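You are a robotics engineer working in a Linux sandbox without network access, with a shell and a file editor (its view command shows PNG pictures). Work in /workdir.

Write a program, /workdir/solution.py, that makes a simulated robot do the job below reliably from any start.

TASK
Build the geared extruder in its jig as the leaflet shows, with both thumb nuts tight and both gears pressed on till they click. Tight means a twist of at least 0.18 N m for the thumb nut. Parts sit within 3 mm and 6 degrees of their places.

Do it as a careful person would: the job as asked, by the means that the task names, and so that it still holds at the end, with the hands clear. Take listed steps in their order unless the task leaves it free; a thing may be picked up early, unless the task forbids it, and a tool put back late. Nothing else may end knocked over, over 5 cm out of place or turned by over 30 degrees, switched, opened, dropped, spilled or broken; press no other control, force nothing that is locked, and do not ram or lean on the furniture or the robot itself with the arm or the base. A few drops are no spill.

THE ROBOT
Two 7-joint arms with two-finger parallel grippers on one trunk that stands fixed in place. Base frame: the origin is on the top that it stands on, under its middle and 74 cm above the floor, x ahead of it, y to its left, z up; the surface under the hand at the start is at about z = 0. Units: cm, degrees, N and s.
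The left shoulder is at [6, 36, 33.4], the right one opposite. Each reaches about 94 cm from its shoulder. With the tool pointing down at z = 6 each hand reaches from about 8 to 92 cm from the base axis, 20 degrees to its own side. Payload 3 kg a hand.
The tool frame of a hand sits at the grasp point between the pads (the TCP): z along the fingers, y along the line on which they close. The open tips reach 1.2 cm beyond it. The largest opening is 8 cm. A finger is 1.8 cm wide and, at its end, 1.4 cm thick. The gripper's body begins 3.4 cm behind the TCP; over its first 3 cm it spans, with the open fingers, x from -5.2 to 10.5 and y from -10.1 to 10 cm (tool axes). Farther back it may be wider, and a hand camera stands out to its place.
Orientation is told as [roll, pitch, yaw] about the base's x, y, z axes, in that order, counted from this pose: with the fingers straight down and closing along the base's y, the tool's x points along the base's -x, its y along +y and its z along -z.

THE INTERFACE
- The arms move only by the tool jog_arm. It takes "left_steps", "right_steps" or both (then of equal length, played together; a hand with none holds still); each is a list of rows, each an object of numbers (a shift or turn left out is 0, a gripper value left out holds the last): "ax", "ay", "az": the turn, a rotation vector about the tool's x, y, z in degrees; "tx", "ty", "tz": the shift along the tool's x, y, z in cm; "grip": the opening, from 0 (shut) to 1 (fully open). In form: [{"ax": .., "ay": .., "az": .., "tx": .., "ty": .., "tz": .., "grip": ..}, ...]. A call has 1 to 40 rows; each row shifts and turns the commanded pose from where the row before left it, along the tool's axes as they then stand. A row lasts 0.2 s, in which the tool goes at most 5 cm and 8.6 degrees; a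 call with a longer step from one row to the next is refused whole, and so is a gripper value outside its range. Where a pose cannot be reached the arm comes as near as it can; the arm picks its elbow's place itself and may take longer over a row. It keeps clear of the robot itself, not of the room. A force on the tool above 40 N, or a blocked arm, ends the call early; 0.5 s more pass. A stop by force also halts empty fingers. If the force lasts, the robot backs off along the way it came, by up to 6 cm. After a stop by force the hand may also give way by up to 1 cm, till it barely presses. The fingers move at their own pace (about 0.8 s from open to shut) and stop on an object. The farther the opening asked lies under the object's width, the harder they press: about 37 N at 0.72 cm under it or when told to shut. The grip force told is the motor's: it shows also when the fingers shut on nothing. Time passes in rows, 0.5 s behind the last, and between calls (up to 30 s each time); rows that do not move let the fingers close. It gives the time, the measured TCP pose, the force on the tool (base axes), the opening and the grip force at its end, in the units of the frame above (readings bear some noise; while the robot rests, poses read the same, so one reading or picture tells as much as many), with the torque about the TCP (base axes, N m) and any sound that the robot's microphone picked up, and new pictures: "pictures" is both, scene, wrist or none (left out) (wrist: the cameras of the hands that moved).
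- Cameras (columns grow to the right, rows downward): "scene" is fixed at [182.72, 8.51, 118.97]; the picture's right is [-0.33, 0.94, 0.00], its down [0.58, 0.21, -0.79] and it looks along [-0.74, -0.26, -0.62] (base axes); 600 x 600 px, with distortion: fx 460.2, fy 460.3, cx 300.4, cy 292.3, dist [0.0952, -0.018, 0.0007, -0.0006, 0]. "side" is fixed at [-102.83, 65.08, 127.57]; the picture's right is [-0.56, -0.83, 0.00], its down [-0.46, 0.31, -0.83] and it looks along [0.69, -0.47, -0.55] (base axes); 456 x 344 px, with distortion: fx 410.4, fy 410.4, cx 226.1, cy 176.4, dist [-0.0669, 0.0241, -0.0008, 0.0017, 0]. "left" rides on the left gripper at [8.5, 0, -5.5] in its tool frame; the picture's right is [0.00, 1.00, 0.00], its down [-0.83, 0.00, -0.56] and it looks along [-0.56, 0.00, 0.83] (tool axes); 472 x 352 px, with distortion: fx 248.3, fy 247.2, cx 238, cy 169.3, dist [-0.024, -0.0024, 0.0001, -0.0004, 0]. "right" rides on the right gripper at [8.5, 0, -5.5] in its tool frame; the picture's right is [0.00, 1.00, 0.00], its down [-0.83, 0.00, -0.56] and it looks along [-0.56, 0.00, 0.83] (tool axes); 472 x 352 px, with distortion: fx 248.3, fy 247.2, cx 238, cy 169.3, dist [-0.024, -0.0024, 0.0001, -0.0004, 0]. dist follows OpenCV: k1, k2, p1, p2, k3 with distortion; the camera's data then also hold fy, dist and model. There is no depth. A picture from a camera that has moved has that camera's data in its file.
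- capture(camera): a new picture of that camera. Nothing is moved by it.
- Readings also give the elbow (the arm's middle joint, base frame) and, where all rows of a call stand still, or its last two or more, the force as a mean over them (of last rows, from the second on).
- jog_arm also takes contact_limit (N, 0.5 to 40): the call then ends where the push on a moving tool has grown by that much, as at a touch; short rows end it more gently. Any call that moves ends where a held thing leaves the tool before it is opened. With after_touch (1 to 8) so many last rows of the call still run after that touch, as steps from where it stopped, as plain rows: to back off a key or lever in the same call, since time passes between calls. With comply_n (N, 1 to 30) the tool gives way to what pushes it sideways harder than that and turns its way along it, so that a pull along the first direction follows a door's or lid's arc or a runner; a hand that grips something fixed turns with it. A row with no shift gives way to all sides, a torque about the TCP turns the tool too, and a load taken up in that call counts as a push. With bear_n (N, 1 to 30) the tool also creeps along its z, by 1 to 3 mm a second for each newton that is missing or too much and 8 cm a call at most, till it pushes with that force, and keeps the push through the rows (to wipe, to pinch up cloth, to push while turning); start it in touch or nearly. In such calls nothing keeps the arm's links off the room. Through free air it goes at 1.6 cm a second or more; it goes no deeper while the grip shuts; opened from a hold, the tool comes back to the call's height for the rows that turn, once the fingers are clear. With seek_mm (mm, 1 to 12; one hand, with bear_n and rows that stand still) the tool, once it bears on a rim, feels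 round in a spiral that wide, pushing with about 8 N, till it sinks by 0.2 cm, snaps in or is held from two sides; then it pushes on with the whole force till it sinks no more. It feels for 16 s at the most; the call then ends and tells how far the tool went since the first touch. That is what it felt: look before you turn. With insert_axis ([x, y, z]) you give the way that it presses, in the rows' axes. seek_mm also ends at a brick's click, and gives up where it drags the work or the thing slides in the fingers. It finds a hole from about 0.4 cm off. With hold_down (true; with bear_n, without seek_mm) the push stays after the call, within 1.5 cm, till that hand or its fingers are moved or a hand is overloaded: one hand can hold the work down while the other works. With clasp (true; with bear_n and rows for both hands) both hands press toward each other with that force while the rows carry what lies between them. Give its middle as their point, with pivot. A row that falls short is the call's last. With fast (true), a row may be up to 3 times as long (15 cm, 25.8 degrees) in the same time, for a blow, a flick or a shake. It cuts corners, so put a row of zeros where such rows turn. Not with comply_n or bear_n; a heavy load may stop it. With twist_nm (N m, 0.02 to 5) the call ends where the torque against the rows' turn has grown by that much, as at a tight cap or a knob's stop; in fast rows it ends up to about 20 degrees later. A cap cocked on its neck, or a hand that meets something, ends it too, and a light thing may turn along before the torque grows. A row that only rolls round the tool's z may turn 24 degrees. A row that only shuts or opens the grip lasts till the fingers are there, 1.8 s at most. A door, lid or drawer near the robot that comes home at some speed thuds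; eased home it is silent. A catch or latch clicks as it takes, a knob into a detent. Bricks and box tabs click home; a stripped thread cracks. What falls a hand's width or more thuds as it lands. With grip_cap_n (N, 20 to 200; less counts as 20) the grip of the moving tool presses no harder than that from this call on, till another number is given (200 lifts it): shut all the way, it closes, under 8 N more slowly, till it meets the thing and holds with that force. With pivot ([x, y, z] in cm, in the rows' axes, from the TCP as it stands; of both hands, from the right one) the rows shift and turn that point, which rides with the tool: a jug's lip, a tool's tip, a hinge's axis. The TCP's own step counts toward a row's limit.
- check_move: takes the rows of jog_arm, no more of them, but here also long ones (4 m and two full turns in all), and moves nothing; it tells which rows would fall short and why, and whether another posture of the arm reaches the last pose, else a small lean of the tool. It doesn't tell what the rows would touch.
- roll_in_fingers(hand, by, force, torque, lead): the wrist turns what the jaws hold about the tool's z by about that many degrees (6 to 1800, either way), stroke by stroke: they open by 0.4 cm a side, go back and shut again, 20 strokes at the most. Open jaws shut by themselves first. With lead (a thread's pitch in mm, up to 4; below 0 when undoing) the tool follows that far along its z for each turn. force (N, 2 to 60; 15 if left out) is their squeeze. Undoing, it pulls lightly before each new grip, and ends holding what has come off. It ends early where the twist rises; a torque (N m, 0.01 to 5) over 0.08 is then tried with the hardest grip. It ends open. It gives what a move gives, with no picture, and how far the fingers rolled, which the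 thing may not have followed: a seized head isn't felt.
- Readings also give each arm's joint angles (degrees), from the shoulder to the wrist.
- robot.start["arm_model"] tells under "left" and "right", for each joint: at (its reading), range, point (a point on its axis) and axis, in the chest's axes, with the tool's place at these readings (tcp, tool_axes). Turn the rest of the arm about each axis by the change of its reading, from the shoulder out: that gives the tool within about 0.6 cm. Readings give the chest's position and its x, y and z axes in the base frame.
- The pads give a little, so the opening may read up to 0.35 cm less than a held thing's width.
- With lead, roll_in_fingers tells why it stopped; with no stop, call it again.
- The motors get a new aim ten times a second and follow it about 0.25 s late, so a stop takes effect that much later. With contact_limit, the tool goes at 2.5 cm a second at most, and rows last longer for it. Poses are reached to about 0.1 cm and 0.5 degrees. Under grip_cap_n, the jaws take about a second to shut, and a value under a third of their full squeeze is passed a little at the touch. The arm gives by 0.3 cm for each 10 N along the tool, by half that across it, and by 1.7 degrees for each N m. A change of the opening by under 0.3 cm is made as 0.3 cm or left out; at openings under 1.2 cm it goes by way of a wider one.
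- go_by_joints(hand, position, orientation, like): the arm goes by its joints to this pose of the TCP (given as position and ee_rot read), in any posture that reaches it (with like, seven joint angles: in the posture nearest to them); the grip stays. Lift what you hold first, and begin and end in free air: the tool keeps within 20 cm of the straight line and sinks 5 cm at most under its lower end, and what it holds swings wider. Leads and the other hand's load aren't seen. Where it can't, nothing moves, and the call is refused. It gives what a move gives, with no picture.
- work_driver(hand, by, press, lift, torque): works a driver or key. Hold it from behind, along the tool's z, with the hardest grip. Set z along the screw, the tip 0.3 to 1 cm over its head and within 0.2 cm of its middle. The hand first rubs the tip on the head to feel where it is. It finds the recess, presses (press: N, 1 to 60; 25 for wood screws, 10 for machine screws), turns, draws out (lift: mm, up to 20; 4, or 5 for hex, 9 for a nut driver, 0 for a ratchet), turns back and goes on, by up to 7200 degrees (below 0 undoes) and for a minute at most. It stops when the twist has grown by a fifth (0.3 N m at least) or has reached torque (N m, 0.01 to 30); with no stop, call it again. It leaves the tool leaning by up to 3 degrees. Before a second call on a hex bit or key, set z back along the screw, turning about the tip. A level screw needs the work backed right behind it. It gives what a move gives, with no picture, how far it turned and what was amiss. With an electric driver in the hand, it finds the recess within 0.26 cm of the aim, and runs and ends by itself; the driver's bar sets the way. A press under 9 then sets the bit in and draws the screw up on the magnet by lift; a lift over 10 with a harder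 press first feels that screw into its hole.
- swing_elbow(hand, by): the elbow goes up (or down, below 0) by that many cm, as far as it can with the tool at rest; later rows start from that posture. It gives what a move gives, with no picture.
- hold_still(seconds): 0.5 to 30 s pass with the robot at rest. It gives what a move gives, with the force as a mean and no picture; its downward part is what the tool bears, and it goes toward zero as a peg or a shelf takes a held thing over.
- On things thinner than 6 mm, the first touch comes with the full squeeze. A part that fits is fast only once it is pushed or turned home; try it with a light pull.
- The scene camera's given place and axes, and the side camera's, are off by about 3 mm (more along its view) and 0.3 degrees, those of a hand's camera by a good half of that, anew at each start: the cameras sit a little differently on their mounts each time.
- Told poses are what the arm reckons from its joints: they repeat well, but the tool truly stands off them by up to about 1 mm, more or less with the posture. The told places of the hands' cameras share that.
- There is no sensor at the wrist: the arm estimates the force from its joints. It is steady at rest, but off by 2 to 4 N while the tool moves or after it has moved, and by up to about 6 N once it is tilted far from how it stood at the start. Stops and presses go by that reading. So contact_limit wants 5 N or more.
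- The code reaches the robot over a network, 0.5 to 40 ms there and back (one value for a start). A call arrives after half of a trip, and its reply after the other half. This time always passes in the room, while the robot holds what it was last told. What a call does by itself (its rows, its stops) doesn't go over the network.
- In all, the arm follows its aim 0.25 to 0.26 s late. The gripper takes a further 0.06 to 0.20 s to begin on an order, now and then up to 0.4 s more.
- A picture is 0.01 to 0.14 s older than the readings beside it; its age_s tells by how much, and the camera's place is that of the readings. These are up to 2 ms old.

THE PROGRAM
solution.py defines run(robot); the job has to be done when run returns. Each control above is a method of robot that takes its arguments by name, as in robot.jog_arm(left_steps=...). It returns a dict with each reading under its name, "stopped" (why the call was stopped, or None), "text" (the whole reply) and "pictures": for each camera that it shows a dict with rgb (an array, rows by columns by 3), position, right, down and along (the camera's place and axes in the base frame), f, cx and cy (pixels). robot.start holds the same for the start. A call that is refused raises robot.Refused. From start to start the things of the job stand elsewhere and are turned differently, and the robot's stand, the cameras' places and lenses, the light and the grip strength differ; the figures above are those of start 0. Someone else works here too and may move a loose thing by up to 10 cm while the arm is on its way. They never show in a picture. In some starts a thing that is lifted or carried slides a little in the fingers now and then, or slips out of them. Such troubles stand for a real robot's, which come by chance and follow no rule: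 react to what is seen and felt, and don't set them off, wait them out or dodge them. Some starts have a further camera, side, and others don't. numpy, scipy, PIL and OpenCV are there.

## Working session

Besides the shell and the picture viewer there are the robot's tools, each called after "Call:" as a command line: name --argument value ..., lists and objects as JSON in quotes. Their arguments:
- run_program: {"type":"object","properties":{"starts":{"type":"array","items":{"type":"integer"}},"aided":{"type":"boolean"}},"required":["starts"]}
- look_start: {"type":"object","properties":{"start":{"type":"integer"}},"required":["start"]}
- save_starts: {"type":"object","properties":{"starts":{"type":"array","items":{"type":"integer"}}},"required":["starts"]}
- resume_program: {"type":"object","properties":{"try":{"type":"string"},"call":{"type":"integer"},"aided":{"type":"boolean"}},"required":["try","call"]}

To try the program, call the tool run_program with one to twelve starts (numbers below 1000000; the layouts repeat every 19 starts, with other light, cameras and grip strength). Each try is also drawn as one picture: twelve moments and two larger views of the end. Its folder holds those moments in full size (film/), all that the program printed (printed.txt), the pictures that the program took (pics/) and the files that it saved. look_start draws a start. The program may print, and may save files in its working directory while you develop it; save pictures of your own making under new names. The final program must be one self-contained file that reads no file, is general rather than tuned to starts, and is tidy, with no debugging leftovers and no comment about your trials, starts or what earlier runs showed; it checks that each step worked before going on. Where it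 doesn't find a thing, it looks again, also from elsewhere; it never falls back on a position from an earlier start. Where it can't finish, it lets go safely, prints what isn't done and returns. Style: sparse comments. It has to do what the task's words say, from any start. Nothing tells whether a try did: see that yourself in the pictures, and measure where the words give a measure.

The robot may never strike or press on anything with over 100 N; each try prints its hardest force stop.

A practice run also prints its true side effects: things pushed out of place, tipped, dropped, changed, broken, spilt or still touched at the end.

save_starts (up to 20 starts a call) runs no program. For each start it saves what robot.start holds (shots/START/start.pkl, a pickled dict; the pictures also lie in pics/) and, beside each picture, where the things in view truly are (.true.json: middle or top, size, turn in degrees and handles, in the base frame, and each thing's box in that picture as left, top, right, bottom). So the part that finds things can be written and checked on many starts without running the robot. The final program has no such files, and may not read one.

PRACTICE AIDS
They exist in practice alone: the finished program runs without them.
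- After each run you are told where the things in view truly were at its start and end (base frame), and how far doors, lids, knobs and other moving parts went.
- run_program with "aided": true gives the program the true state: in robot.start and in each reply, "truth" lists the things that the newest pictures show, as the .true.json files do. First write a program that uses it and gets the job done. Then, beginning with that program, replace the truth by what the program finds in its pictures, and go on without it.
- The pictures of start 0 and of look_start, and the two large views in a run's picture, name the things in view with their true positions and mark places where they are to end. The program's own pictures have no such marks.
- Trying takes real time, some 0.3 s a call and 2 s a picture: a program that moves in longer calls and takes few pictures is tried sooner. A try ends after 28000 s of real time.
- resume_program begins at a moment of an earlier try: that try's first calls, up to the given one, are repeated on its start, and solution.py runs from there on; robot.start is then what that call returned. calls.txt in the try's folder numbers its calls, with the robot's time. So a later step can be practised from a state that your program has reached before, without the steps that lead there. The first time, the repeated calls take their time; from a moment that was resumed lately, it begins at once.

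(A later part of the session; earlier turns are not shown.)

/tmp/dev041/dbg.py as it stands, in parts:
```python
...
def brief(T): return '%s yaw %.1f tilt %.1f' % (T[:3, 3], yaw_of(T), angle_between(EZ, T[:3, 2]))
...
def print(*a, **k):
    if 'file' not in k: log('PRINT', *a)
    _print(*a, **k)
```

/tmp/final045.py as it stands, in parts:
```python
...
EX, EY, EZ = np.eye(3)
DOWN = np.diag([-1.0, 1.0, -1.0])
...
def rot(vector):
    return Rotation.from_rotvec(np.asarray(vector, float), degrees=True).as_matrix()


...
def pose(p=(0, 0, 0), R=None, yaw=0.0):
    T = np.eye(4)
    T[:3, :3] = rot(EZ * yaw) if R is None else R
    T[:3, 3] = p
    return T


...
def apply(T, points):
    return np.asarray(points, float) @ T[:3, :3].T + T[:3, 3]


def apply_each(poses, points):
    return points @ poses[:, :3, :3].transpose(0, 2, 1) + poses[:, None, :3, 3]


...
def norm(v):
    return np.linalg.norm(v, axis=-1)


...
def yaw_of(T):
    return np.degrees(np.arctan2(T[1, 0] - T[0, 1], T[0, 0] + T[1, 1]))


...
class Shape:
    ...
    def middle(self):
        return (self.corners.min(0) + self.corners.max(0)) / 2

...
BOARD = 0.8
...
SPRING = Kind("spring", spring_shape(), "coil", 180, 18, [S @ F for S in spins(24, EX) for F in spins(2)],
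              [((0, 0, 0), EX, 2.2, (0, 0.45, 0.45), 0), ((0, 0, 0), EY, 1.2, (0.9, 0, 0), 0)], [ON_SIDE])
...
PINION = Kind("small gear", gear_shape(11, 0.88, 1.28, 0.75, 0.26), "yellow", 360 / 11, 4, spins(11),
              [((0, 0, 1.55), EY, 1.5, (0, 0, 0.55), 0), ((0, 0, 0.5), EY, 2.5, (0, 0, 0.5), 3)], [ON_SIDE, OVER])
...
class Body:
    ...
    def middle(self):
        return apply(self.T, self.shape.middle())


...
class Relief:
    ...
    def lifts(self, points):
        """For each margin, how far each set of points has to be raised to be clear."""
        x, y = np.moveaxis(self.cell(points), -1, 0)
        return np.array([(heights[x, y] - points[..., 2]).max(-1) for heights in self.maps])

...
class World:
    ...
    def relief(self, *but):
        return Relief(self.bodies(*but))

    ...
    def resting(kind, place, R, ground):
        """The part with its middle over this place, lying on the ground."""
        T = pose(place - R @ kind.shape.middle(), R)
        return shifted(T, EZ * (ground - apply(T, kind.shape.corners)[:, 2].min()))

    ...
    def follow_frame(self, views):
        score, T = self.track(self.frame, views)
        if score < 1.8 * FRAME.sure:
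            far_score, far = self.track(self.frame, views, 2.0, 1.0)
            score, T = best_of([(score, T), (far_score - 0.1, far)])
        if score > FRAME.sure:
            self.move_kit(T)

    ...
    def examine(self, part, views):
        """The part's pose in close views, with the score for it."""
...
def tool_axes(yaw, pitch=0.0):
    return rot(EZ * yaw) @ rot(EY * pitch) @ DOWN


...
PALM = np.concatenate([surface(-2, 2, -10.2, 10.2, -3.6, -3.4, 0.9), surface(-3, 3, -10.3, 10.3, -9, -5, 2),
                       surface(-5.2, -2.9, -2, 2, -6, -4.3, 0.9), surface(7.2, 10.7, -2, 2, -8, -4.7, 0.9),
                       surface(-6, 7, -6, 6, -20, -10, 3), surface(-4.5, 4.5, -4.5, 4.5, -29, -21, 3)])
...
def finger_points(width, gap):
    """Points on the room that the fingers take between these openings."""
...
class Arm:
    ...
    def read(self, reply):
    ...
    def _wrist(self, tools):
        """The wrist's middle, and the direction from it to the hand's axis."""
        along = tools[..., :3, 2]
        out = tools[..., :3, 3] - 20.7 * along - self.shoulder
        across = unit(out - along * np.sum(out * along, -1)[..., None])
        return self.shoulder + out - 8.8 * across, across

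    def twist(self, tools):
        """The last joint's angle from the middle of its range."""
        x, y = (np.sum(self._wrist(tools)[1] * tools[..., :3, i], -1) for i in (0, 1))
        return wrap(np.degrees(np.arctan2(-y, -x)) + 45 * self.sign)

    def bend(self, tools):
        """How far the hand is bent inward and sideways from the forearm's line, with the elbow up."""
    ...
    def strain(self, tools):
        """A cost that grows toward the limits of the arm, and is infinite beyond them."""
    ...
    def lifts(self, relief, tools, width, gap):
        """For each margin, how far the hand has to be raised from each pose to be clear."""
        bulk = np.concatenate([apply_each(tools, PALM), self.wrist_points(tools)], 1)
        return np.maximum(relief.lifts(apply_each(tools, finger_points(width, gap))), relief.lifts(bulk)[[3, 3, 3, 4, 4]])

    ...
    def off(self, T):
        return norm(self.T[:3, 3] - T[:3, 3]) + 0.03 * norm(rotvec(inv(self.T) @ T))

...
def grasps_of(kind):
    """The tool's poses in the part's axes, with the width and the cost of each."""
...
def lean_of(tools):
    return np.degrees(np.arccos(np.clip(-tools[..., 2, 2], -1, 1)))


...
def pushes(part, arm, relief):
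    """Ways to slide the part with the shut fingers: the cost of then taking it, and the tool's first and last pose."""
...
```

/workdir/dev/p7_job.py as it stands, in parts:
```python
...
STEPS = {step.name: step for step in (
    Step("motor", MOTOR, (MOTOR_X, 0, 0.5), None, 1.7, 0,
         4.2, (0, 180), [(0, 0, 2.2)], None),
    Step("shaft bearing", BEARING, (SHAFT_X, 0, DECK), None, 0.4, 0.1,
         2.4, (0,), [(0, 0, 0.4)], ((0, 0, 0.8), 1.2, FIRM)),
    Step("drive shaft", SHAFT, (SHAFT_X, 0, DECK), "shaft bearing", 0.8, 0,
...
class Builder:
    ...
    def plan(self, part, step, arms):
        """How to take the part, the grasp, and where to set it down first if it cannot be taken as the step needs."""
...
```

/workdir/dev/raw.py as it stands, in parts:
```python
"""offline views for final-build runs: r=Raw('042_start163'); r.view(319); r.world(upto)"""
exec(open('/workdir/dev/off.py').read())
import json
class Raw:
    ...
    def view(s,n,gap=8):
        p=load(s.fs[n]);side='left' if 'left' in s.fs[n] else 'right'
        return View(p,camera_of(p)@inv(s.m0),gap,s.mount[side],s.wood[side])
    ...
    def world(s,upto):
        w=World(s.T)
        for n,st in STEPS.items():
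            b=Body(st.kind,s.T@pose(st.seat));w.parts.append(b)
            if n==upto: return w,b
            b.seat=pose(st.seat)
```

```bash
cd /workdir && python3 - <<'E'
import cv2,numpy as np,glob
fs=sorted(f for f in glob.glob('runs/049_start217/pics/*.png') if '/000_' not in f)
print([f.split('/')[-1][:-4] for f in fs[-50:]])
fs=[fs[3]]+fs[-42:-27]
ims=[]
for f in fs:
    im=cv2.resize(cv2.imread(f),(400,298));cv2.putText(im,f.split('/')[-1][:-4],(5,22),0,0.7,(0,0,255),2);ims.append(im)
cv2.imwrite('/tmp/b.jpg',np.vstack([np.hstack(ims[i:i+4]) for i in range(0,16,4)]),[1,88])
E
sed -n 1166,1262p solution.py; sed -n 1497,1556p solution.py
```

```text
['155_right', '160_right', '167_right', '170_right', '172_right', '178_right', '181_right', '188_right', '190_right', '193_right', '195_right', '197_right', '203_right', '206_right', '215_right', '217_right', '229_right', '231_right', '233_right', '235_right', '247_right', '249_right', '252_right', '254_right', '265_right', '267_right', '279_right', '281_right', '287_right', '290_right', '296_right', '298_right', '303_right', '306_right', '308_right', '310_right', '312_right', '314_right', '320_right', '322_right', '328_right', '330_right', '336_right', '338_right', '340_right', '342_right', '344_right', '346_right', '352_right', '354_right']
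PALM_CORNERS = PALM[ConvexHull(PALM).vertices]
ROLLS = (0, -12, 12)  # the jaws square up a part that they meet this much askew


@lru_cache(None)
def grasps_of(kind):
    """The tool's poses in the part's axes, with the width and the cost of each."""
    found = []
    for middle, closing, width, half, cost in kind.grips:
        face = middle + lattice((1, 1, 1), 1 / 3) * half
        hand = np.r_[finger_points(width + 0.3, width + 0.3), PALM[PALM[:, 2] > -5]]
        options = []
        for yaw, angle in product((0, 180), range(0, 360, 15)):
            R = rot(closing * angle) @ swing(EY, closing) @ tool_axes(yaw)
            for beyond, aside in product((-0.2, 0, 0.2, 0.4, 0.6, 0.85), (0, 0.3, -0.3, 0.6, -0.6)):
                G = pose(middle + R @ [aside, 0, beyond - 1.2], R)
                x, _, z = apply(inv(G), face).T
                covered = ramp(np.maximum(abs(x), abs(z - 0.35)), 0.95, 0.6).mean()
                if covered > 0.15 and kind.shape.distance(apply(G, hand)).min() > 0.05:
                    options.append((G, covered, cost + 0.5 * abs(aside)))
        most = max(covered for _, covered, _ in options)
        found += [(G, width, extra + 0.8 * (most / covered - 1)) for G, covered, extra in options]
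    return [np.array(column) for column in zip(*found)]


def lean_of(tools):
    return np.degrees(np.arccos(np.clip(-tools[..., 2, 2], -1, 1)))


def crowding(lifts):
    """A cost for a hand that comes near things, infinite where it would touch them."""
    return np.where(lifts[1] < 0, np.array([1, 0.5, 1, 0.6, 0.3]) @ ramp(lifts, -0.12, 0.2), np.inf)


def plan_pick(part, grasps, widths, costs, arm, relief, shunned):
    """The cheapest of these grasps by which the arm can take the part, other than as it failed before."""
    starts = np.array([part.T @ S for S in part.kind.alike])
    rolls = np.array([pose(EZ * 0.7, rot(EX * a)) @ pose(-EZ * 0.7) for a in ROLLS])
    picks = ((starts @ grasps[:, None])[:, :, None] @ rolls).reshape(len(grasps), -1, 4, 4)
    bounds = costs[:, None] + arm.strain(picks) + np.tile(np.abs(ROLLS) / 8, len(starts))
    bounds += np.where(lean_of(picks) < 62, 0.02 * lean_of(picks), np.inf)
    for T in shunned:
        bounds += 1.0 * (np.abs(picks - T)[..., :3, :3].max((-1, -2)) < 0.4)
    best = Plan(np.inf, *[None] * 6)
    for i in np.argsort(bounds.min(1)):
        for slack, extra in ((1.4, 0), (0.7, 0.5)):
            hopeful = np.flatnonzero(bounds[i] + extra < best.cost)
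            if len(hopeful):
                gap = min(widths[i] + slack, OPEN)
                totals = bounds[i, hopeful] + extra + crowding(arm.lifts(relief, picks[i, hopeful], widths[i], gap))
                if totals.min() < best.cost:
                    j = hopeful[totals.argmin()]
                    S = part.kind.alike[j // len(ROLLS)]
                    best = Plan(totals.min(), arm, i, widths[i], gap, picks[i, j], S)
    return best


def plan_rests(kind, goals, worth, arm, relief):
    """For each grasp, the cost of setting the part down in the best of these poses, and that pose."""
    grasps, widths, costs = grasps_of(kind)
    puts = goals @ grasps[:, None]
    totals = worth + arm.strain(puts) + np.where(lean_of(puts) < 62, 0.01 * lean_of(puts), np.inf)
    totals[(puts[..., 2, :3] @ PALM_CORNERS.T).min(-1) + puts[..., 2, 3] < BOARD] = np.inf
    for i in np.flatnonzero(np.isfinite(totals).any(1)):
        for few in np.split(np.argsort(totals[i])[:16], [4]):
            checked = totals[i, few] + crowding(arm.lifts(relief, puts[i, few], widths[i], widths[i] + 1))
            if np.isfinite(checked).any():
                break
        totals[i] = np.inf
        totals[i, few] = checked
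    return costs + totals.min(1), goals[totals.argmin(1)]


def pushes(part, arm, relief):
    """Ways to slide the part with the shut fingers: the cost of then taking it, and the tool's first and last pose."""
    wire, middle = apply(part.T, part.shape.wire), part.middle()
    fingers = finger_points(0, 0)
    for bearing in range(0, 360, 30):
        axes, starts = rot(EZ * bearing), []
        along, across, up = ((wire - middle) @ axes).T
        for turn, pitch, aside in product(range(0, 360, 90), (0, -25, 20), (0, -0.9, 0.9)):
            points = fingers @ tool_axes(turn, pitch).T
            low = points[:, 2].min()
            nose = points[points[:, 2] < low + np.ptp(up), 0].max()
            place = along[np.abs(across - aside) < 1.7].min(initial=0) - nose - 0.4, aside, up.min() + 0.2 - low
            starts.append((abs(aside) + abs(pitch) / 50, pose(middle, axes) @ pose(place, tool_axes(turn, pitch))))
        for far in (2.5, 5, 8, 11):
            shifts = np.arange(0, far + 0.6, 0.5)[:, None] * axes[:, 0]
            if relief.lifts(wire + shifts[2:-1, None])[0].max() > 0.3:
                break
            ways = np.array([[shifted(T, s) for s in shifts] for _, T in starts])
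            costs = [extra + np.max(arm.strain(way) + crowding(arm.lifts(relief, way, 0, 0)))
                     for (extra, _), way in zip(starts, ways)]
            if np.isfinite(min(costs)):
                then = plan_pick(Body(part.kind, shifted(part.T, shifts[-2])), *grasps_of(part.kind), arm, relief, [])
                yield (min(then.cost, 30) + 0.5 * min(costs) + 0.05 * far, *ways[np.argmin(costs), [0, -1]])

    def free_places(self, part):
        """A few clear patches of the board on which to set a part down, the best first."""
        relief, radius = self.world.relief(part), part.shape.radius()
        places = apply(self.world.board.T, lattice((25, 10, 0), 1) + (0, -3, 0))
        around = places[:, None] + lattice((11, 11, 0), 0.5)
        heights, away = relief.maps[3][tuple(relief.cell(around).T)].T - BOARD, norm(around - places[:, None])
        room, headroom = (np.where(blocked, away, 11).min(1) for blocked in (np.abs(heights) > 0.2, heights > 4.5))
        merit, found = room.clip(0, radius + 4) + 0.25 * headroom - 0.03 * norm(places - part.middle()), []
        for _ in range(3):
            found.append(places[merit.argmax()])
            merit = merit - 9 * (norm(places - found[-1]) < 9)
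        return found

    def plan_direct(self, part, step, arms, relief):
        """The best way to take the part as the step needs it held."""
        grasps, plans = grasps_for(step), []
        for arm in arms:
            costs = arm.strain(self.seat_of(step) @ grasps) + 0.3 * np.arange(len(grasps)) + self.bother(arm)
            plans.append(plan_pick(part, grasps, [step.width] * len(grasps), costs, arm, relief, self.shunned))
        return min(plans, key=lambda plan: plan.cost)

    def bother(self, arm):
        return 0.6 * (arm is not self.arm) + 0.3 * (not arm.calibrated)

    def plan(self, part, step, arms):
        """How to take the part, the grasp, and where to set it down first if it cannot be taken as the step needs."""
        relief, kind, stages = self.world.relief(part), part.kind, []

        def cheapest(body, takers):
            plan = self.plan_direct(body, step, takers, relief)
            options = [(plan, grasps_for(step)[plan.index or 0], None)]
            for arm, costs, goals in (stage for stage in stages if stage[0] in takers):
                plan = plan_pick(body, *grasps_of(kind)[:2], costs, arm, relief, self.shunned)
                options.append((plan, grasps_of(kind)[0][plan.index or 0], goals[plan.index or 0]))
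            return min(options, key=lambda option: option[0].cost)

        def worth(T):
            uneven = relief.lifts(apply(T, kind.shape.wire))[2] > 0.15
            return 99 if uneven else min(cheapest(Body(kind, T), self.arms)[0].cost, 99)

        def goals_for(rests, leans):
            return np.array([World.resting(kind, place, S[:3, :3] @ lean @ R, BOARD)
                             for place, R, S, lean in product(self.free_places(part), rests, spins(12), leans)])

        best = cheapest(part, arms)
        for rests, enough in ((kind.rests[:1], 2.5), (kind.rests, 15)):
            if best[0].cost > enough:
                worths = [worth(T) + 0.6 * enough for T in goals_for(rests, [np.eye(3)])]
                for leans, extra in (([np.eye(3)], 0), (kind.leans, 5)):
                    if leans and best[0].cost > enough + extra:
                        goals = goals_for(rests, leans)
                        costs = np.repeat(worths, len(leans)) + extra + np.linspace(0, 0.6, len(goals))
                        for arm in self.arms:
                            stages.append((arm, *plan_rests(kind, goals, costs + self.bother(arm), arm, relief)))
                        best = cheapest(part, arms)
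        return best

    # ---- handling

    def take(self, part, plan, grasp):
```

View /tmp/b.jpg

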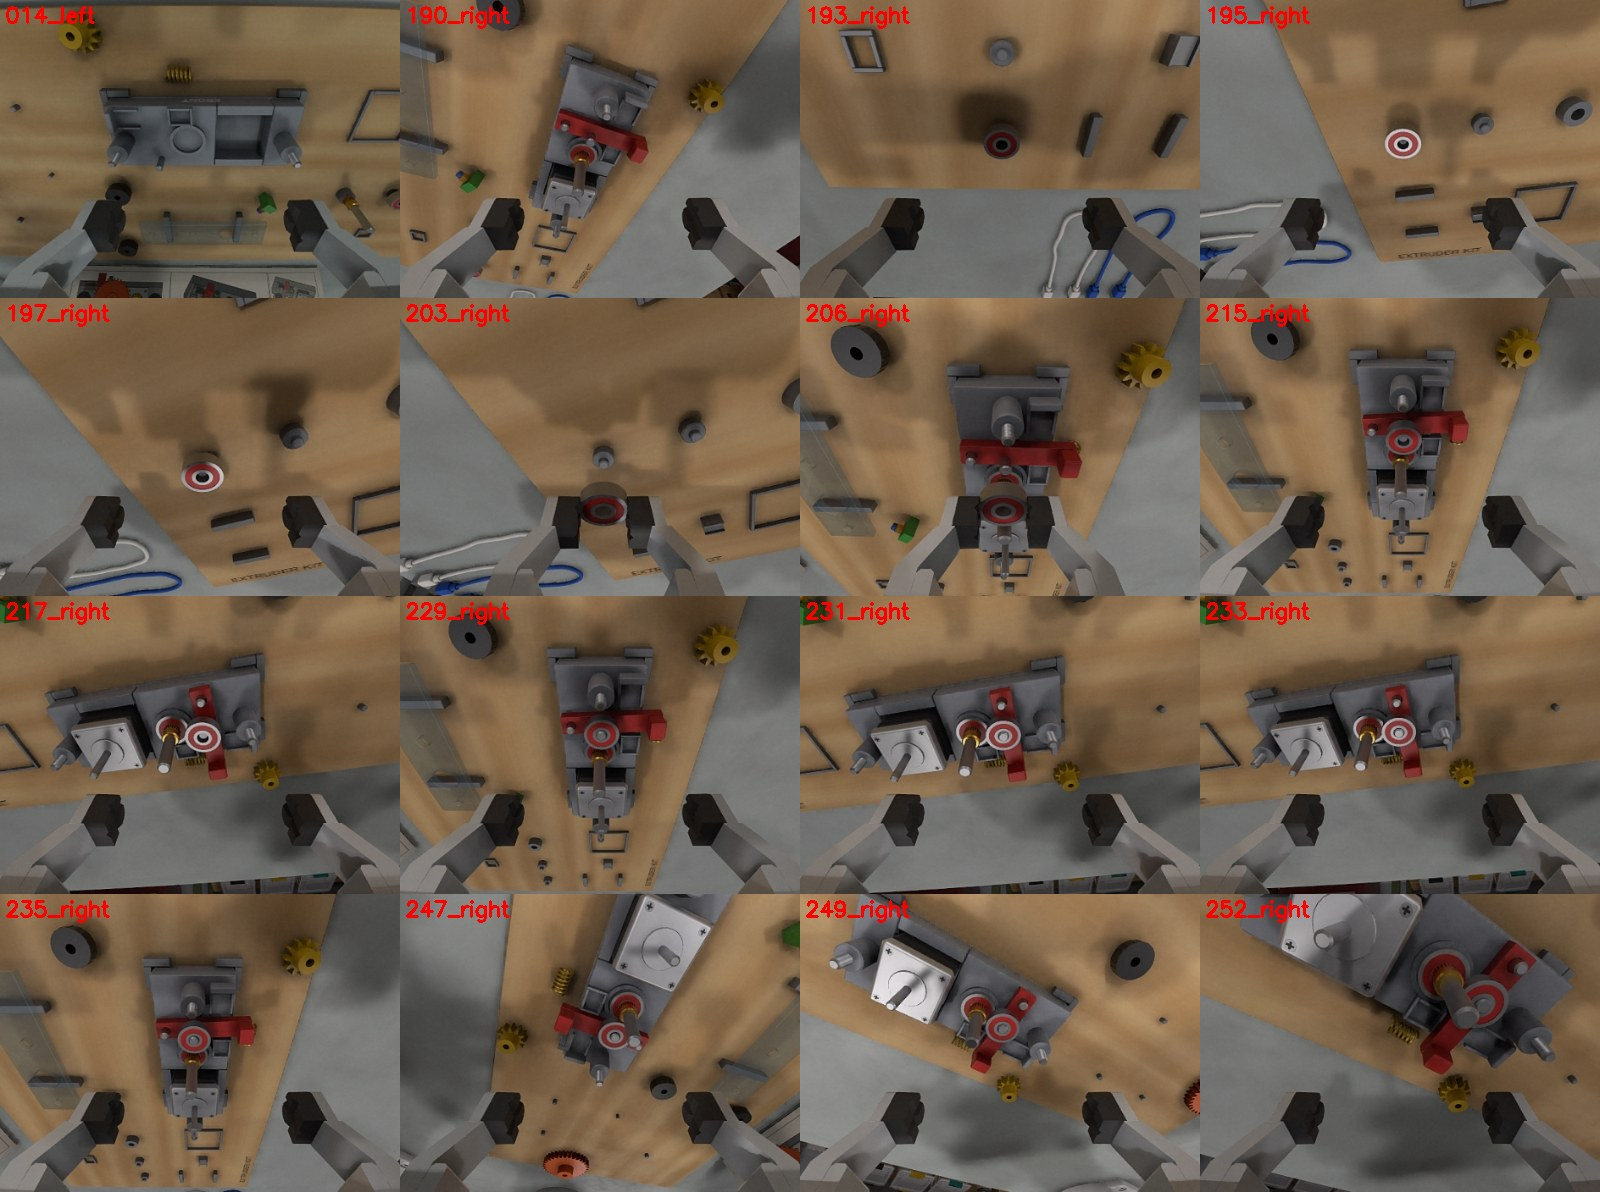

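```bash
cd /workdir && python3 - <<'E'
import cv2,numpy as np,glob
fs=sorted(f for f in glob.glob('runs/049_start217/pics/*.png') if '/000_' not in f)
fs=fs[-27:-11]
ims=[]
for f in fs:
    im=cv2.resize(cv2.imread(f),(400,298));cv2.putText(im,f.split('/')[-1][:-4],(5,22),0,0.7,(0,0,255),2);ims.append(im)
cv2.imwrite('/tmp/b.jpg',np.vstack([np.hstack(ims[i:i+4]) for i in range(0,16,4)]),[1,88])
E
python3 - <<'E'
import re
L=open('/tmp/tcal.txt').read().splitlines()
for l in sorted(L,key=lambda l:max(map(float,re.findall(r'\[([^\]]*)\]',l)[0].split())))[:6]: print(l)
E
sed -n 205,270p runs/049_start217/calls.txt | tr '\n' ';'
```

```text
042_start165 right [0.36 0.36 0.35 0.25 0.3 ]  plain z 0.01 best [-0.04 -0.17 -0.03]
046_start203 right [0.41 0.41 0.39 0.28 0.33]  plain z -0.06 best [-0.03 -0.09 -0.06]
042_start166 right [0.48 0.48 0.47 0.36 0.37]  plain z -0.04 best [ 0.18  0.04 -0.04]
046_start201 right [0.49 0.5  0.5  0.34 0.45]  plain z 0.02 best [ 0.02 -0.09  0.04]
049_start209 right [0.5  0.5  0.48 0.49 0.31]  plain z -0.26 best [ 0.06 -0.09 -0.26]
042_start163 right [0.51 0.51 0.51 0.36 0.44]  plain z 0.25 best [-0.2   0.08  0.25]
205 501.4 s jog_arm;206 503.4 s jog_arm;207 505.5 s jog_arm;208 506.6 s jog_arm;209 508.9 s jog_arm;210 510.5 s jog_arm;211 513.9 s jog_arm;212 514.6 s jog_arm;213 518.1 s jog_arm;214 518.8 s jog_arm;215 528.9 s jog_arm;216 529.6 s jog_arm;217 534.0 s jog_arm;218 534.7 s jog_arm;219 568.9 s jog_arm;220 570.4 s jog_arm;221 572.4 s jog_arm;222 574.5 s jog_arm;223 579.4 s jog_arm;224 581.0 s jog_arm;225 584.1 s jog_arm;226 585.8 s jog_arm;227 592.1 s jog_arm;228 592.9 s jog_arm;229 596.1 s jog_arm;230 596.8 s jog_arm;231 629.2 s jog_arm;232 630.7 s jog_arm;233 632.6 s jog_arm;234 635.0 s jog_arm;235 638.3 s jog_arm;236 639.8 s jog_arm;237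 643.0 s jog_arm;238 644.5 s jog_arm;239 677.4 s jog_arm;240 678.2 s jog_arm;241 682.0 s jog_arm;242 682.8 s jog_arm;243 713.7 s jog_arm;244 716.0 s jog_arm;245 717.0 s jog_arm;246 748.1 s jog_arm;247 748.8 s jog_arm;248 752.3 s jog_arm;249 753.0 s jog_arm;250 783.9 s jog_arm;251 786.3 s jog_arm;252 787.2 s jog_arm;253 818.3 s jog_arm;254 819.1 s jog_arm;255 822.5 s jog_arm;256 823.2 s jog_arm;257 854.2 s jog_arm;258 856.5 s jog_arm;259 857.4 s jog_arm;260 860.6 s jog_arm;261 861.4 s jog_arm;262 863.6 s jog_arm;263 864.4 s jog_arm;264 866.6 s jog_arm;265 867.3 s jog_arm;266 869.0 s jog_arm;267 869.7 s jog_arm;268 873.3 s jog_arm;269 874.0 s jog_arm;270 880.1 s jog_arm;
```

View /tmp/b.jpg

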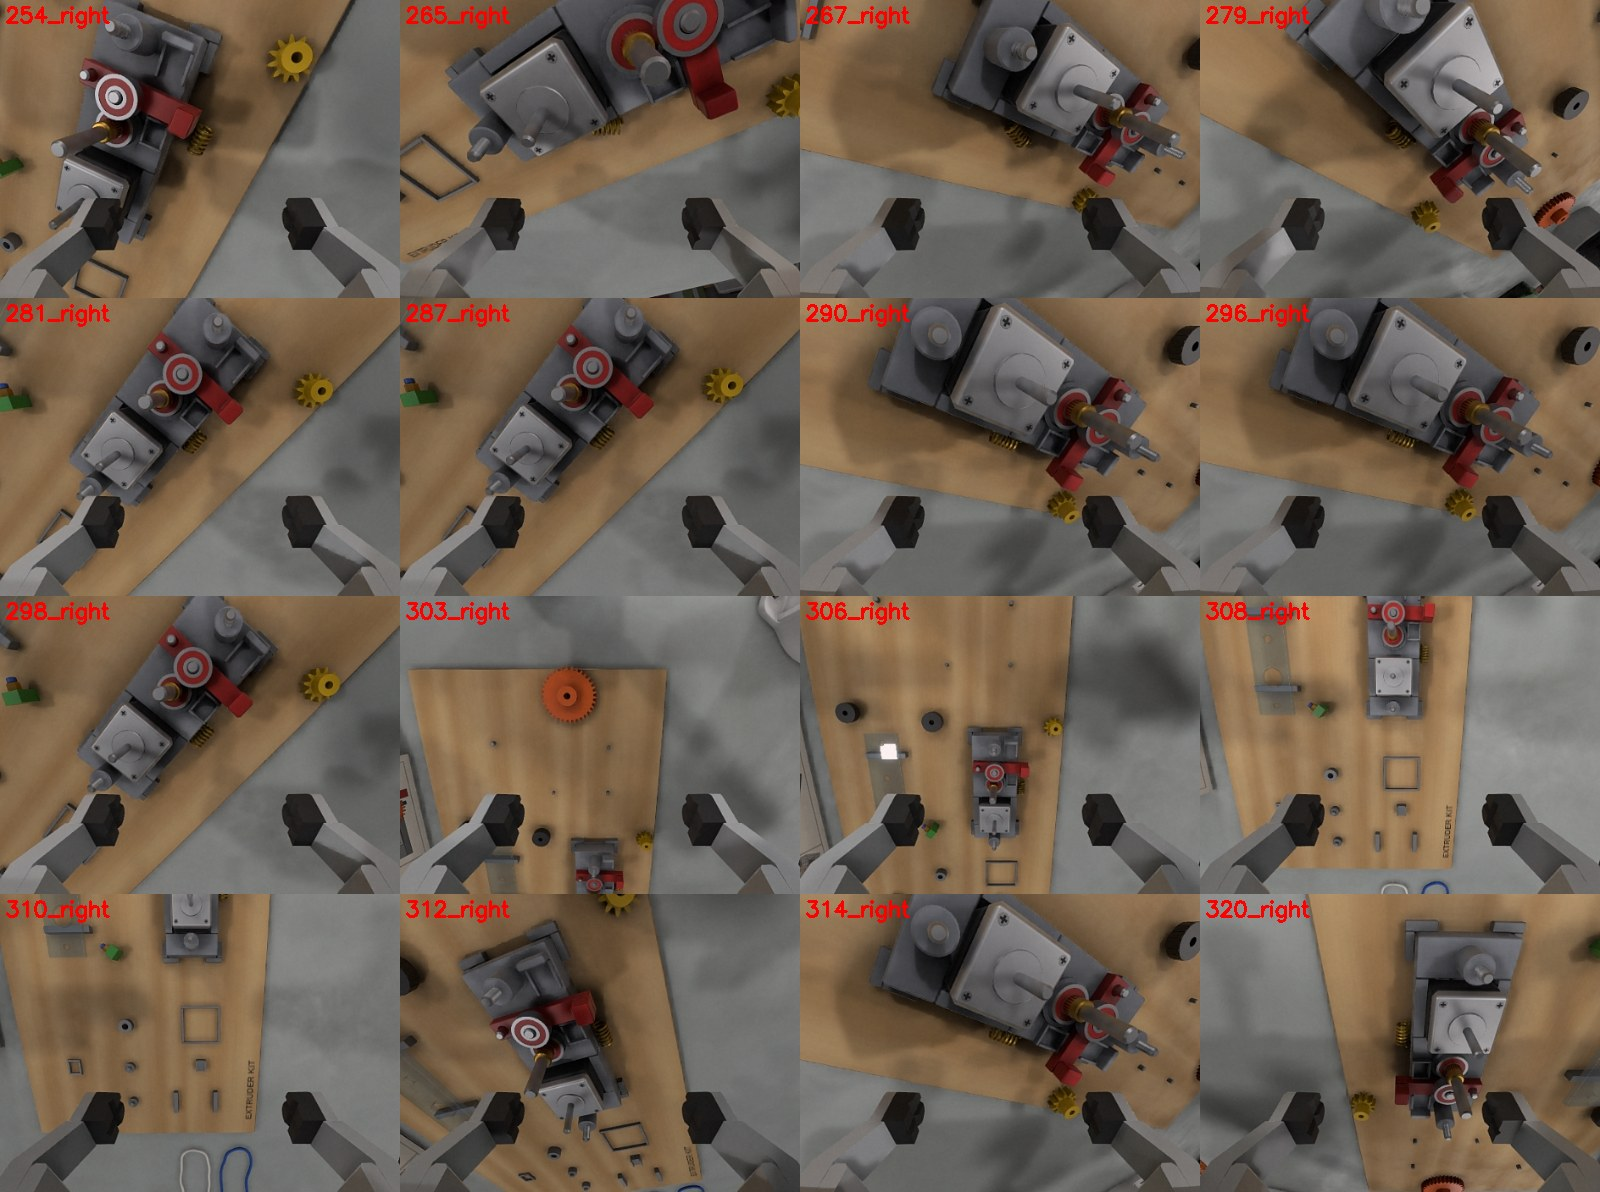

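```bash
cd /workdir && cat > dev/fake.py <<'E'
"""offline builder: b=fake(upto) with the kit at its usual place"""
import time
def fake(upto,kit=pose((47.7,6,.8))):
    st={'pictures':{}}
    for s,y in (('left',44),('right',-44)):
        st.update({s+'_position':[50,y,34],s+'_ee_rot':[0,0,0],s+'_finger_gap':8,s+'_ft_force':[0]*3,s+'_wrist_torque':[0]*3,s+'_elbow':[0,0,60],s+'_joint angles':[0]*7})
        st['pictures'][s]=dict(position=[0,0,0],right=EX,down=EY,along=EZ)
    b=Builder(types.SimpleNamespace(start=st));w=b.world=World(kit)
    for a in b.arms: a.calibrated=True
    for n,s in STEPS.items():
        if n==upto: break
        p=Body(s.kind,kit@pose(s.seat));p.seat=pose(s.seat);w.parts.append(p);b.built[n]=p
    return b
def put(b,kind,x,y,yaw=0,R=np.eye(3),ground=BOARD):
    p=Body(kind,World.resting(kind,np.array([x,y,0.]),rot(EZ*yaw)@R,ground));b.world.parts.append(p);return p
def tell(b,p,step):
    t=time.time();plan,g,rest=b.plan(p,step,b.arms)
    if plan.arm: return 'plan %.1f %s gap %.1f yaw %.0f lean %.0f %s (%.0fs)'%(plan.cost,plan.arm.side,plan.gap,yaw_of(plan.pick[:3,:3]@DOWN),lean_of(plan.pick),'direct' if rest is None else 'via',time.time()-t)
    rl=b.world.relief(p);o=sorted([(c,a.side,(e-s)[:2,3].round(1).tolist(),round(float(lean_of(s)))) for a in b.arms for c,s,e in pushes(p,a,rl)])
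    return 'NO PLAN; pushes %s (%.0fs)'%([('%.1f'%c,*r) for c,*r in o[:4]],time.time()-t)
E
cat > /tmp/t217.py <<'E'
exec(open('dev/raw.py').read());exec(open('dev/fake.py').read())
r=Raw('049_start217');print(brief(r.Tr))
T=None
for ns in ((247,249),(252,254),(265,267),(279,281),(287,290),(296,298),(312,314)):
    b=fake('spring',r.Tr);put(b,PINION,39.1,13.8)
    p=put(b,SPRING,*((45.8,11) if ns[0]<260 else (48.6,9.8)));vs=[r.view(n) for n in ns]
    b.world.follow_frame(vs);sc,p.T=b.world.examine(p,vs)
    print(ns,'%.2f'%sc,brief(p.T),'axis',p.T[:3,0],tell(b,p,STEPS['spring']),flush=True)
for x,y in ((45.8,11),(48,9.7)):
    b=fake('spring');put(b,PINION,39.1,13.8);p=put(b,SPRING,x,y);print('true',x,y,tell(b,p,STEPS['spring']))
E
python3 /tmp/t217.py
```

```text
[47.74  5.87  0.8 ] yaw -0.0 tilt 0.0
(247, 249) 0.53 [45.67 10.8   1.39] yaw 175.8 tilt 45.0 axis [-1.    0.07 -0.  ] plan 5.0 right gap 3.6 yaw 86 lean 0 via (4s)
(252, 254) 0.51 [45.77 10.78  1.45] yaw -3.7 tilt 60.0 axis [ 1.   -0.07 -0.  ] plan 5.0 right gap 3.6 yaw 86 lean 0 via (4s)
(265, 267) 0.49 [50.16  9.92  1.41] yaw -26.3 tilt 0.0 axis [ 0.9  -0.44 -0.  ] NO PLAN; pushes [('30.9', 'right', [-3.0, 0.0], 0)] (175s)
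(279, 281) 0.53 [48.03  9.73  1.22] yaw -2.3 tilt 15.0 axis [ 1.   -0.04  0.  ] NO PLAN; pushes [] (151s)
(287, 290) 0.58 [47.96  9.65  1.63] yaw -1.9 tilt 45.0 axis [ 1.   -0.03  0.  ] NO PLAN; pushes [] (162s)
Still running in the background as job /tmp/bash_jobs.1000/8fea4013b2ea (pid 9699).
```

```bash
cd /workdir && kill -- -$(cat /tmp/bash_jobs.1000/8fea4013b2ea/pid) 2>/dev/null; cat > /tmp/t217b.py <<'E'
exec(open('dev/off.py').read());exec(open('dev/fake.py').read())
for x,y in ((45.8,10.9),(48,9.65)):
    b=fake('spring');put(b,PINION,39.1,13.8);p=put(b,SPRING,x,y);rl=b.world.relief(p)
    print('spring',x,y)
    for lean in (0,15,30,45):
      for aside in (0,.3,.6):
        for yaw in (90,-90):
            R=rot(EX*-lean)@tool_axes(yaw);T=pose(p.middle()+rot(EX*-lean)@[0,aside,0]+R@[0,0,-1.2+.2],R)[None]
            f=rl.lifts(apply_each(T,finger_points(2.2,2.9)))[:3,0];pa=rl.lifts(apply_each(T,PALM))[3,0]
            print(lean,aside,yaw,'fingers',f,'palm %.1f'%pa,*['| %s strain %.1f twist %.0f bend %.0f %.0f stretch %.1f'%(a.side,a.strain(T)[0],a.twist(T)[0],a.bend(T)[0][0],a.bend(T)[1][0],norm(a._wrist(T)[0]-a.shoulder)[0]) for a in b.arms if aside==0])
G,W,C=grasps_of(SPRING);print(len(G));import collections
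print(collections.Counter((w,tuple(apply(g,EZ*1.2).round(2))) for g,w in zip(G,W) if abs(g[2,2]+1)<.01))
E
python3 /tmp/t217b.py
```

```text
spring 45.8 10.9
0 0 90 fingers [3.84 3.84 3.84] palm -0.8 | left strain inf twist 167 bend 14 0 stretch 39.6 | right strain 0.0 twist -5 bend 30 0 stretch 53.7
0 0 -90 fingers [3.84 3.84 3.84] palm 1.2 | left strain 0.0 twist -13 bend 14 0 stretch 39.6 | right strain inf twist 175 bend 30 0 stretch 53.7
0 0.3 90 fingers [2.65 3.84 3.84] palm -0.8
0 0.3 -90 fingers [2.65 3.84 3.84] palm 1.2
0 0.6 90 fingers [-0.35 -0.35  0.88] palm -0.8
0 0.6 -90 fingers [-0.35 -0.35  0.88] palm 1.2
15 0 90 fingers [3.61 3.68 3.68] palm -0.9 | left strain inf twist 157 bend 2 13 stretch 37.5 | right strain 0.0 twist -8 bend 48 9 stretch 58.0
15 0 -90 fingers [3.61 3.68 3.68] palm -1.1 | left strain inf twist -23 bend 2 13 stretch 37.5 | right strain inf twist 172 bend 48 9 stretch 58.0
15 0.3 90 fingers [2.5  3.69 3.69] palm -0.8
15 0.3 -90 fingers [2.5  3.69 3.69] palm -1.1
15 0.6 90 fingers [0.02 0.02 0.02] palm -0.8
15 0.6 -90 fingers [0.02 0.02 0.02] palm -2.0
30 0 90 fingers [3.38 3.52 3.52] palm -1.3 | left strain inf twist 143 bend -8 27 stretch 36.5 | right strain 0.0 twist -10 bend 68 16 stretch 62.9
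30 0 -90 fingers [3.38 3.52 3.52] palm -0.9 | left strain inf twist -37 bend -8 27 stretch 36.5 | right strain inf twist 170 bend 68 16 stretch 62.9
30 0.3 90 fingers [2.34 3.53 3.53] palm -1.5
30 0.3 -90 fingers [2.34 3.53 3.53] palm -0.8
30 0.6 90 fingers [0.36 0.36 0.36] palm -1.4
30 0.6 -90 fingers [0.36 0.36 0.36] palm -0.6
45 0 90 fingers [3.17 3.37 3.37] palm -0.7 | left strain inf twist 128 bend -17 42 stretch 36.5 | right strain 0.0 twist -10 bend 91 22 stretch 67.9
45 0 -90 fingers [3.17 3.37 3.37] palm 2.2 | left strain inf twist -52 bend -17 42 stretch 36.5 | right strain inf twist 170 bend 91 22 stretch 67.9
45 0.3 90 fingers [0.42 2.19 3.38] palm -1.1
45 0.3 -90 fingers [0.42 2.19 3.38] palm 2.4
45 0.6 90 fingers [0.63 0.63 0.63] palm -0.9
45 0.6 -90 fingers [0.63 0.63 0.63] palm 2.6
spring 48 9.65
0 0 90 fingers [2.36 2.42 2.78] palm 0.3 | left strain inf twist 167 bend 17 0 stretch 42.1 | right strain 0.0 twist -2 bend 30 0 stretch 54.2
0 0 -90 fingers [2.36 2.42 2.78] palm 1.2 | left strain 0.0 twist -13 bend 17 0 stretch 42.1 | right strain inf twist 178 bend 30 0 stretch 54.2
0 0.3 90 fingers [2.07 2.42 2.78] palm -0.7
0 0.3 -90 fingers [2.07 2.42 2.78] palm 1.2
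0 0.6 90 fingers [2.07 2.42 2.78] palm -0.7
0 0.6 -90 fingers [2.07 2.42 2.78] palm 1.2
15 0 90 fingers [2.13 2.46 2.89] palm -0.7 | left strain inf twist 157 bend 5 13 stretch 39.9 | right strain 0.0 twist -6 bend 48 9 stretch 58.4
15 0 -90 fingers [2.13 2.46 2.89] palm -0.0 | left strain inf twist -23 bend 5 13 stretch 39.9 | right strain inf twist 174 bend 48 9 stretch 58.4
15 0.3 90 fingers [2.12 2.46 2.88] palm -0.8
15 0.3 -90 fingers [2.12 2.46 2.88] palm 0.1
15 0.6 90 fingers [2.11 2.54 2.88] palm -0.8
15 0.6 -90 fingers [2.11 2.54 2.88] palm 0.1
30 0 90 fingers [2.12 2.43 2.89] palm -1.2 | left strain inf twist 144 bend -5 27 stretch 38.8 | right strain 0.0 twist -8 bend 68 17 stretch 63.1
30 0 -90 fingers [2.12 2.43 2.89] palm -0.9 | left strain inf twist -36 bend -5 27 stretch 38.8 | right strain inf twist 172 bend 68 17 stretch 63.1
30 0.3 90 fingers [2.11 2.58 2.89] palm -1.0
30 0.3 -90 fingers [2.11 2.58 2.89] palm -0.8
30 0.6 90 fingers [2.1  2.57 2.88] palm -0.9
30 0.6 -90 fingers [2.1  2.57 2.88] palm -0.6
45 0 90 fingers [1.85 2.33 2.81] palm -0.1 | left strain inf twist 130 bend -14 42 stretch 38.7 | right strain 0.0 twist -8 bend 91 23 stretch 68.0
45 0 -90 fingers [1.85 2.33 2.81] palm 2.2 | left strain inf twist -50 bend -14 42 stretch 38.7 | right strain inf twist 172 bend 91 23 stretch 68.0
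45 0.3 90 fingers [1.36 2.32 2.8 ] palm 0.1
45 0.3 -90 fingers [1.36 2.32 2.8 ] palm 2.4
45 0.6 90 fingers [1.34 1.83 3.02] palm 0.3
45 0.6 -90 fingers [1.34 1.83 3.02] palm 2.6
2748
Counter({(np.float64(2.2), (np.float64(-0.0), np.float64(-0.0), np.float64(0.2))): 2, (np.float64(2.2), (np.float64(-0.0), np.float64(0.3), np.float64(0.2))): 2, (np.float64(2.2), (np.float64(-0.0), np.float64(-0.3), np.float64(0.2))): 2, (np.float64(2.2), (np.float64(-0.0), np.float64(0.6), np.float64(0.2))): 2, (np.float64(2.2), (np.float64(-0.0), np.float64(-0.6), np.float64(0.2))): 2, (np.float64(2.2), (np.float64(0.0), np.float64(0.0), np.float64(0.0))): 2, (np.float64(2.2), (np.float64(-0.0), np.float64(0.3), np.float64(0.0))): 2, (np.float64(2.2), (np.float64(0.0), np.float64(-0.3), np.float64(-0.0))): 2, (np.float64(2.2), (np.float64(-0.0), np.float64(0.6), np.float64(0.0))): 2, (np.float64(2.2), (np.float64(0.0), np.float64(-0.6), np.float64(-0.0))): 2, (np.float64(2.2), (np.float64(0.0), np.float64(0.0), np.float64(-0.2))): 2, (np.float64(2.2), (np.float64(0.0), np.float64(0.3), np.float64(-0.2))): 2, (np.float64(2.2), (np.float64(0.0), np.float64(-0.3), np.float64(-0.2))): 2, (np.float64(2.2), (np.float64(0.0), np.float64(0.6), np.float64(-0.2))): 2, (np.float64(2.2), (np.float64(0.0), np.float64(-0.6), np.float64(-0.2))): 2, (np.float64(2.2), (np.float64(0.0), np.float64(0.0), np.float64(-0.4))): 2, (np.float64(2.2), (np.float64(0.0), np.float64(0.3), np.float64(-0.4))): 2, (np.float64(2.2), (np.float64(0.0), np.float64(-0.3), np.float64(-0.4))): 2, (np.float64(2.2), (np.float64(0.0), np.float64(0.6), np.float64(-0.4))): 2, (np.float64(2.2), (np.float64(0.0), np.float64(-0.6), np.float64(-0.4))): 2, (np.float64(2.2), (np.float64(0.0), np.float64(0.0), np.float64(-0.6))): 2, (np.float64(2.2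), (np.float64(0.0), np.float64(0.3), np.float64(-0.6))): 2, (np.float64(2.2), (np.float64(0.0), np.float64(-0.3), np.float64(-0.6))): 2, (np.float64(2.2), (np.float64(0.0), np.float64(0.6), np.float64(-0.6))): 2, (np.float64(2.2), (np.float64(0.0), np.float64(-0.6), np.float64(-0.6))): 2, (np.float64(2.2), (np.float64(0.0), np.float64(0.0), np.float64(-0.85))): 2, (np.float64(2.2), (np.float64(0.0), np.float64(0.3), np.float64(-0.85))): 2, (np.float64(2.2), (np.float64(0.0), np.float64(-0.3), np.float64(-0.85))): 2, (np.float64(2.2), (np.float64(0.0), np.float64(0.6), np.float64(-0.85))): 2, (np.float64(2.2), (np.float64(0.0), np.float64(-0.6), np.float64(-0.85))): 2, (np.float64(1.2), (np.float64(0.0), np.float64(0.0), np.float64(0.0))): 2, (np.float64(1.2), (np.float64(-0.3), np.float64(0.0), np.float64(0.0))): 2, (np.float64(1.2), (np.float64(0.3), np.float64(0.0), np.float64(0.0))): 2, (np.float64(1.2), (np.float64(-0.6), np.float64(0.0), np.float64(0.0))): 2, (np.float64(1.2), (np.float64(0.6), np.float64(0.0), np.float64(0.0))): 2, (np.float64(1.2), (np.float64(0.0), np.float64(0.0), np.float64(-0.2))): 2, (np.float64(1.2), (np.float64(-0.3), np.float64(0.0), np.float64(-0.2))): 2, (np.float64(1.2), (np.float64(0.3), np.float64(0.0), np.float64(-0.2))): 2, (np.float64(1.2), (np.float64(-0.6), np.float64(0.0), np.float64(-0.2))): 2, (np.float64(1.2), (np.float64(0.6), np.float64(0.0), np.float64(-0.2))): 2, (np.float64(1.2), (np.float64(0.0), np.float64(0.0), np.float64(-0.4))): 2, (np.float64(1.2), (np.float64(-0.3), np.float64(0.0), np.float64(-0.4))): 2, (np.float64(1.2), (np.float64(0.3), np.float64(0.0), np.float64(-0.4))): 2, (np.float64(1.2), (np.float64(-0.6), np.float64(0.0), np.float64(-0.4))): 2, (np.float64(1.2), (np.float64(0.6), np.float64(0.0), np.float64(-0.4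))): 2, (np.float64(1.2), (np.float64(0.0), np.float64(0.0), np.float64(-0.6))): 2, (np.float64(1.2), (np.float64(-0.3), np.float64(0.0), np.float64(-0.6))): 2, (np.float64(1.2), (np.float64(0.3), np.float64(0.0), np.float64(-0.6))): 2, (np.float64(1.2), (np.float64(-0.6), np.float64(0.0), np.float64(-0.6))): 2, (np.float64(1.2), (np.float64(0.6), np.float64(0.0), np.float64(-0.6))): 2, (np.float64(1.2), (np.float64(0.0), np.float64(0.0), np.float64(-0.85))): 2, (np.float64(1.2), (np.float64(-0.3), np.float64(0.0), np.float64(-0.85))): 2, (np.float64(1.2), (np.float64(0.3), np.float64(0.0), np.float64(-0.85))): 2, (np.float64(1.2), (np.float64(-0.6), np.float64(0.0), np.float64(-0.85))): 2, (np.float64(1.2), (np.float64(0.6), np.float64(0.0), np.float64(-0.85))): 2})
```

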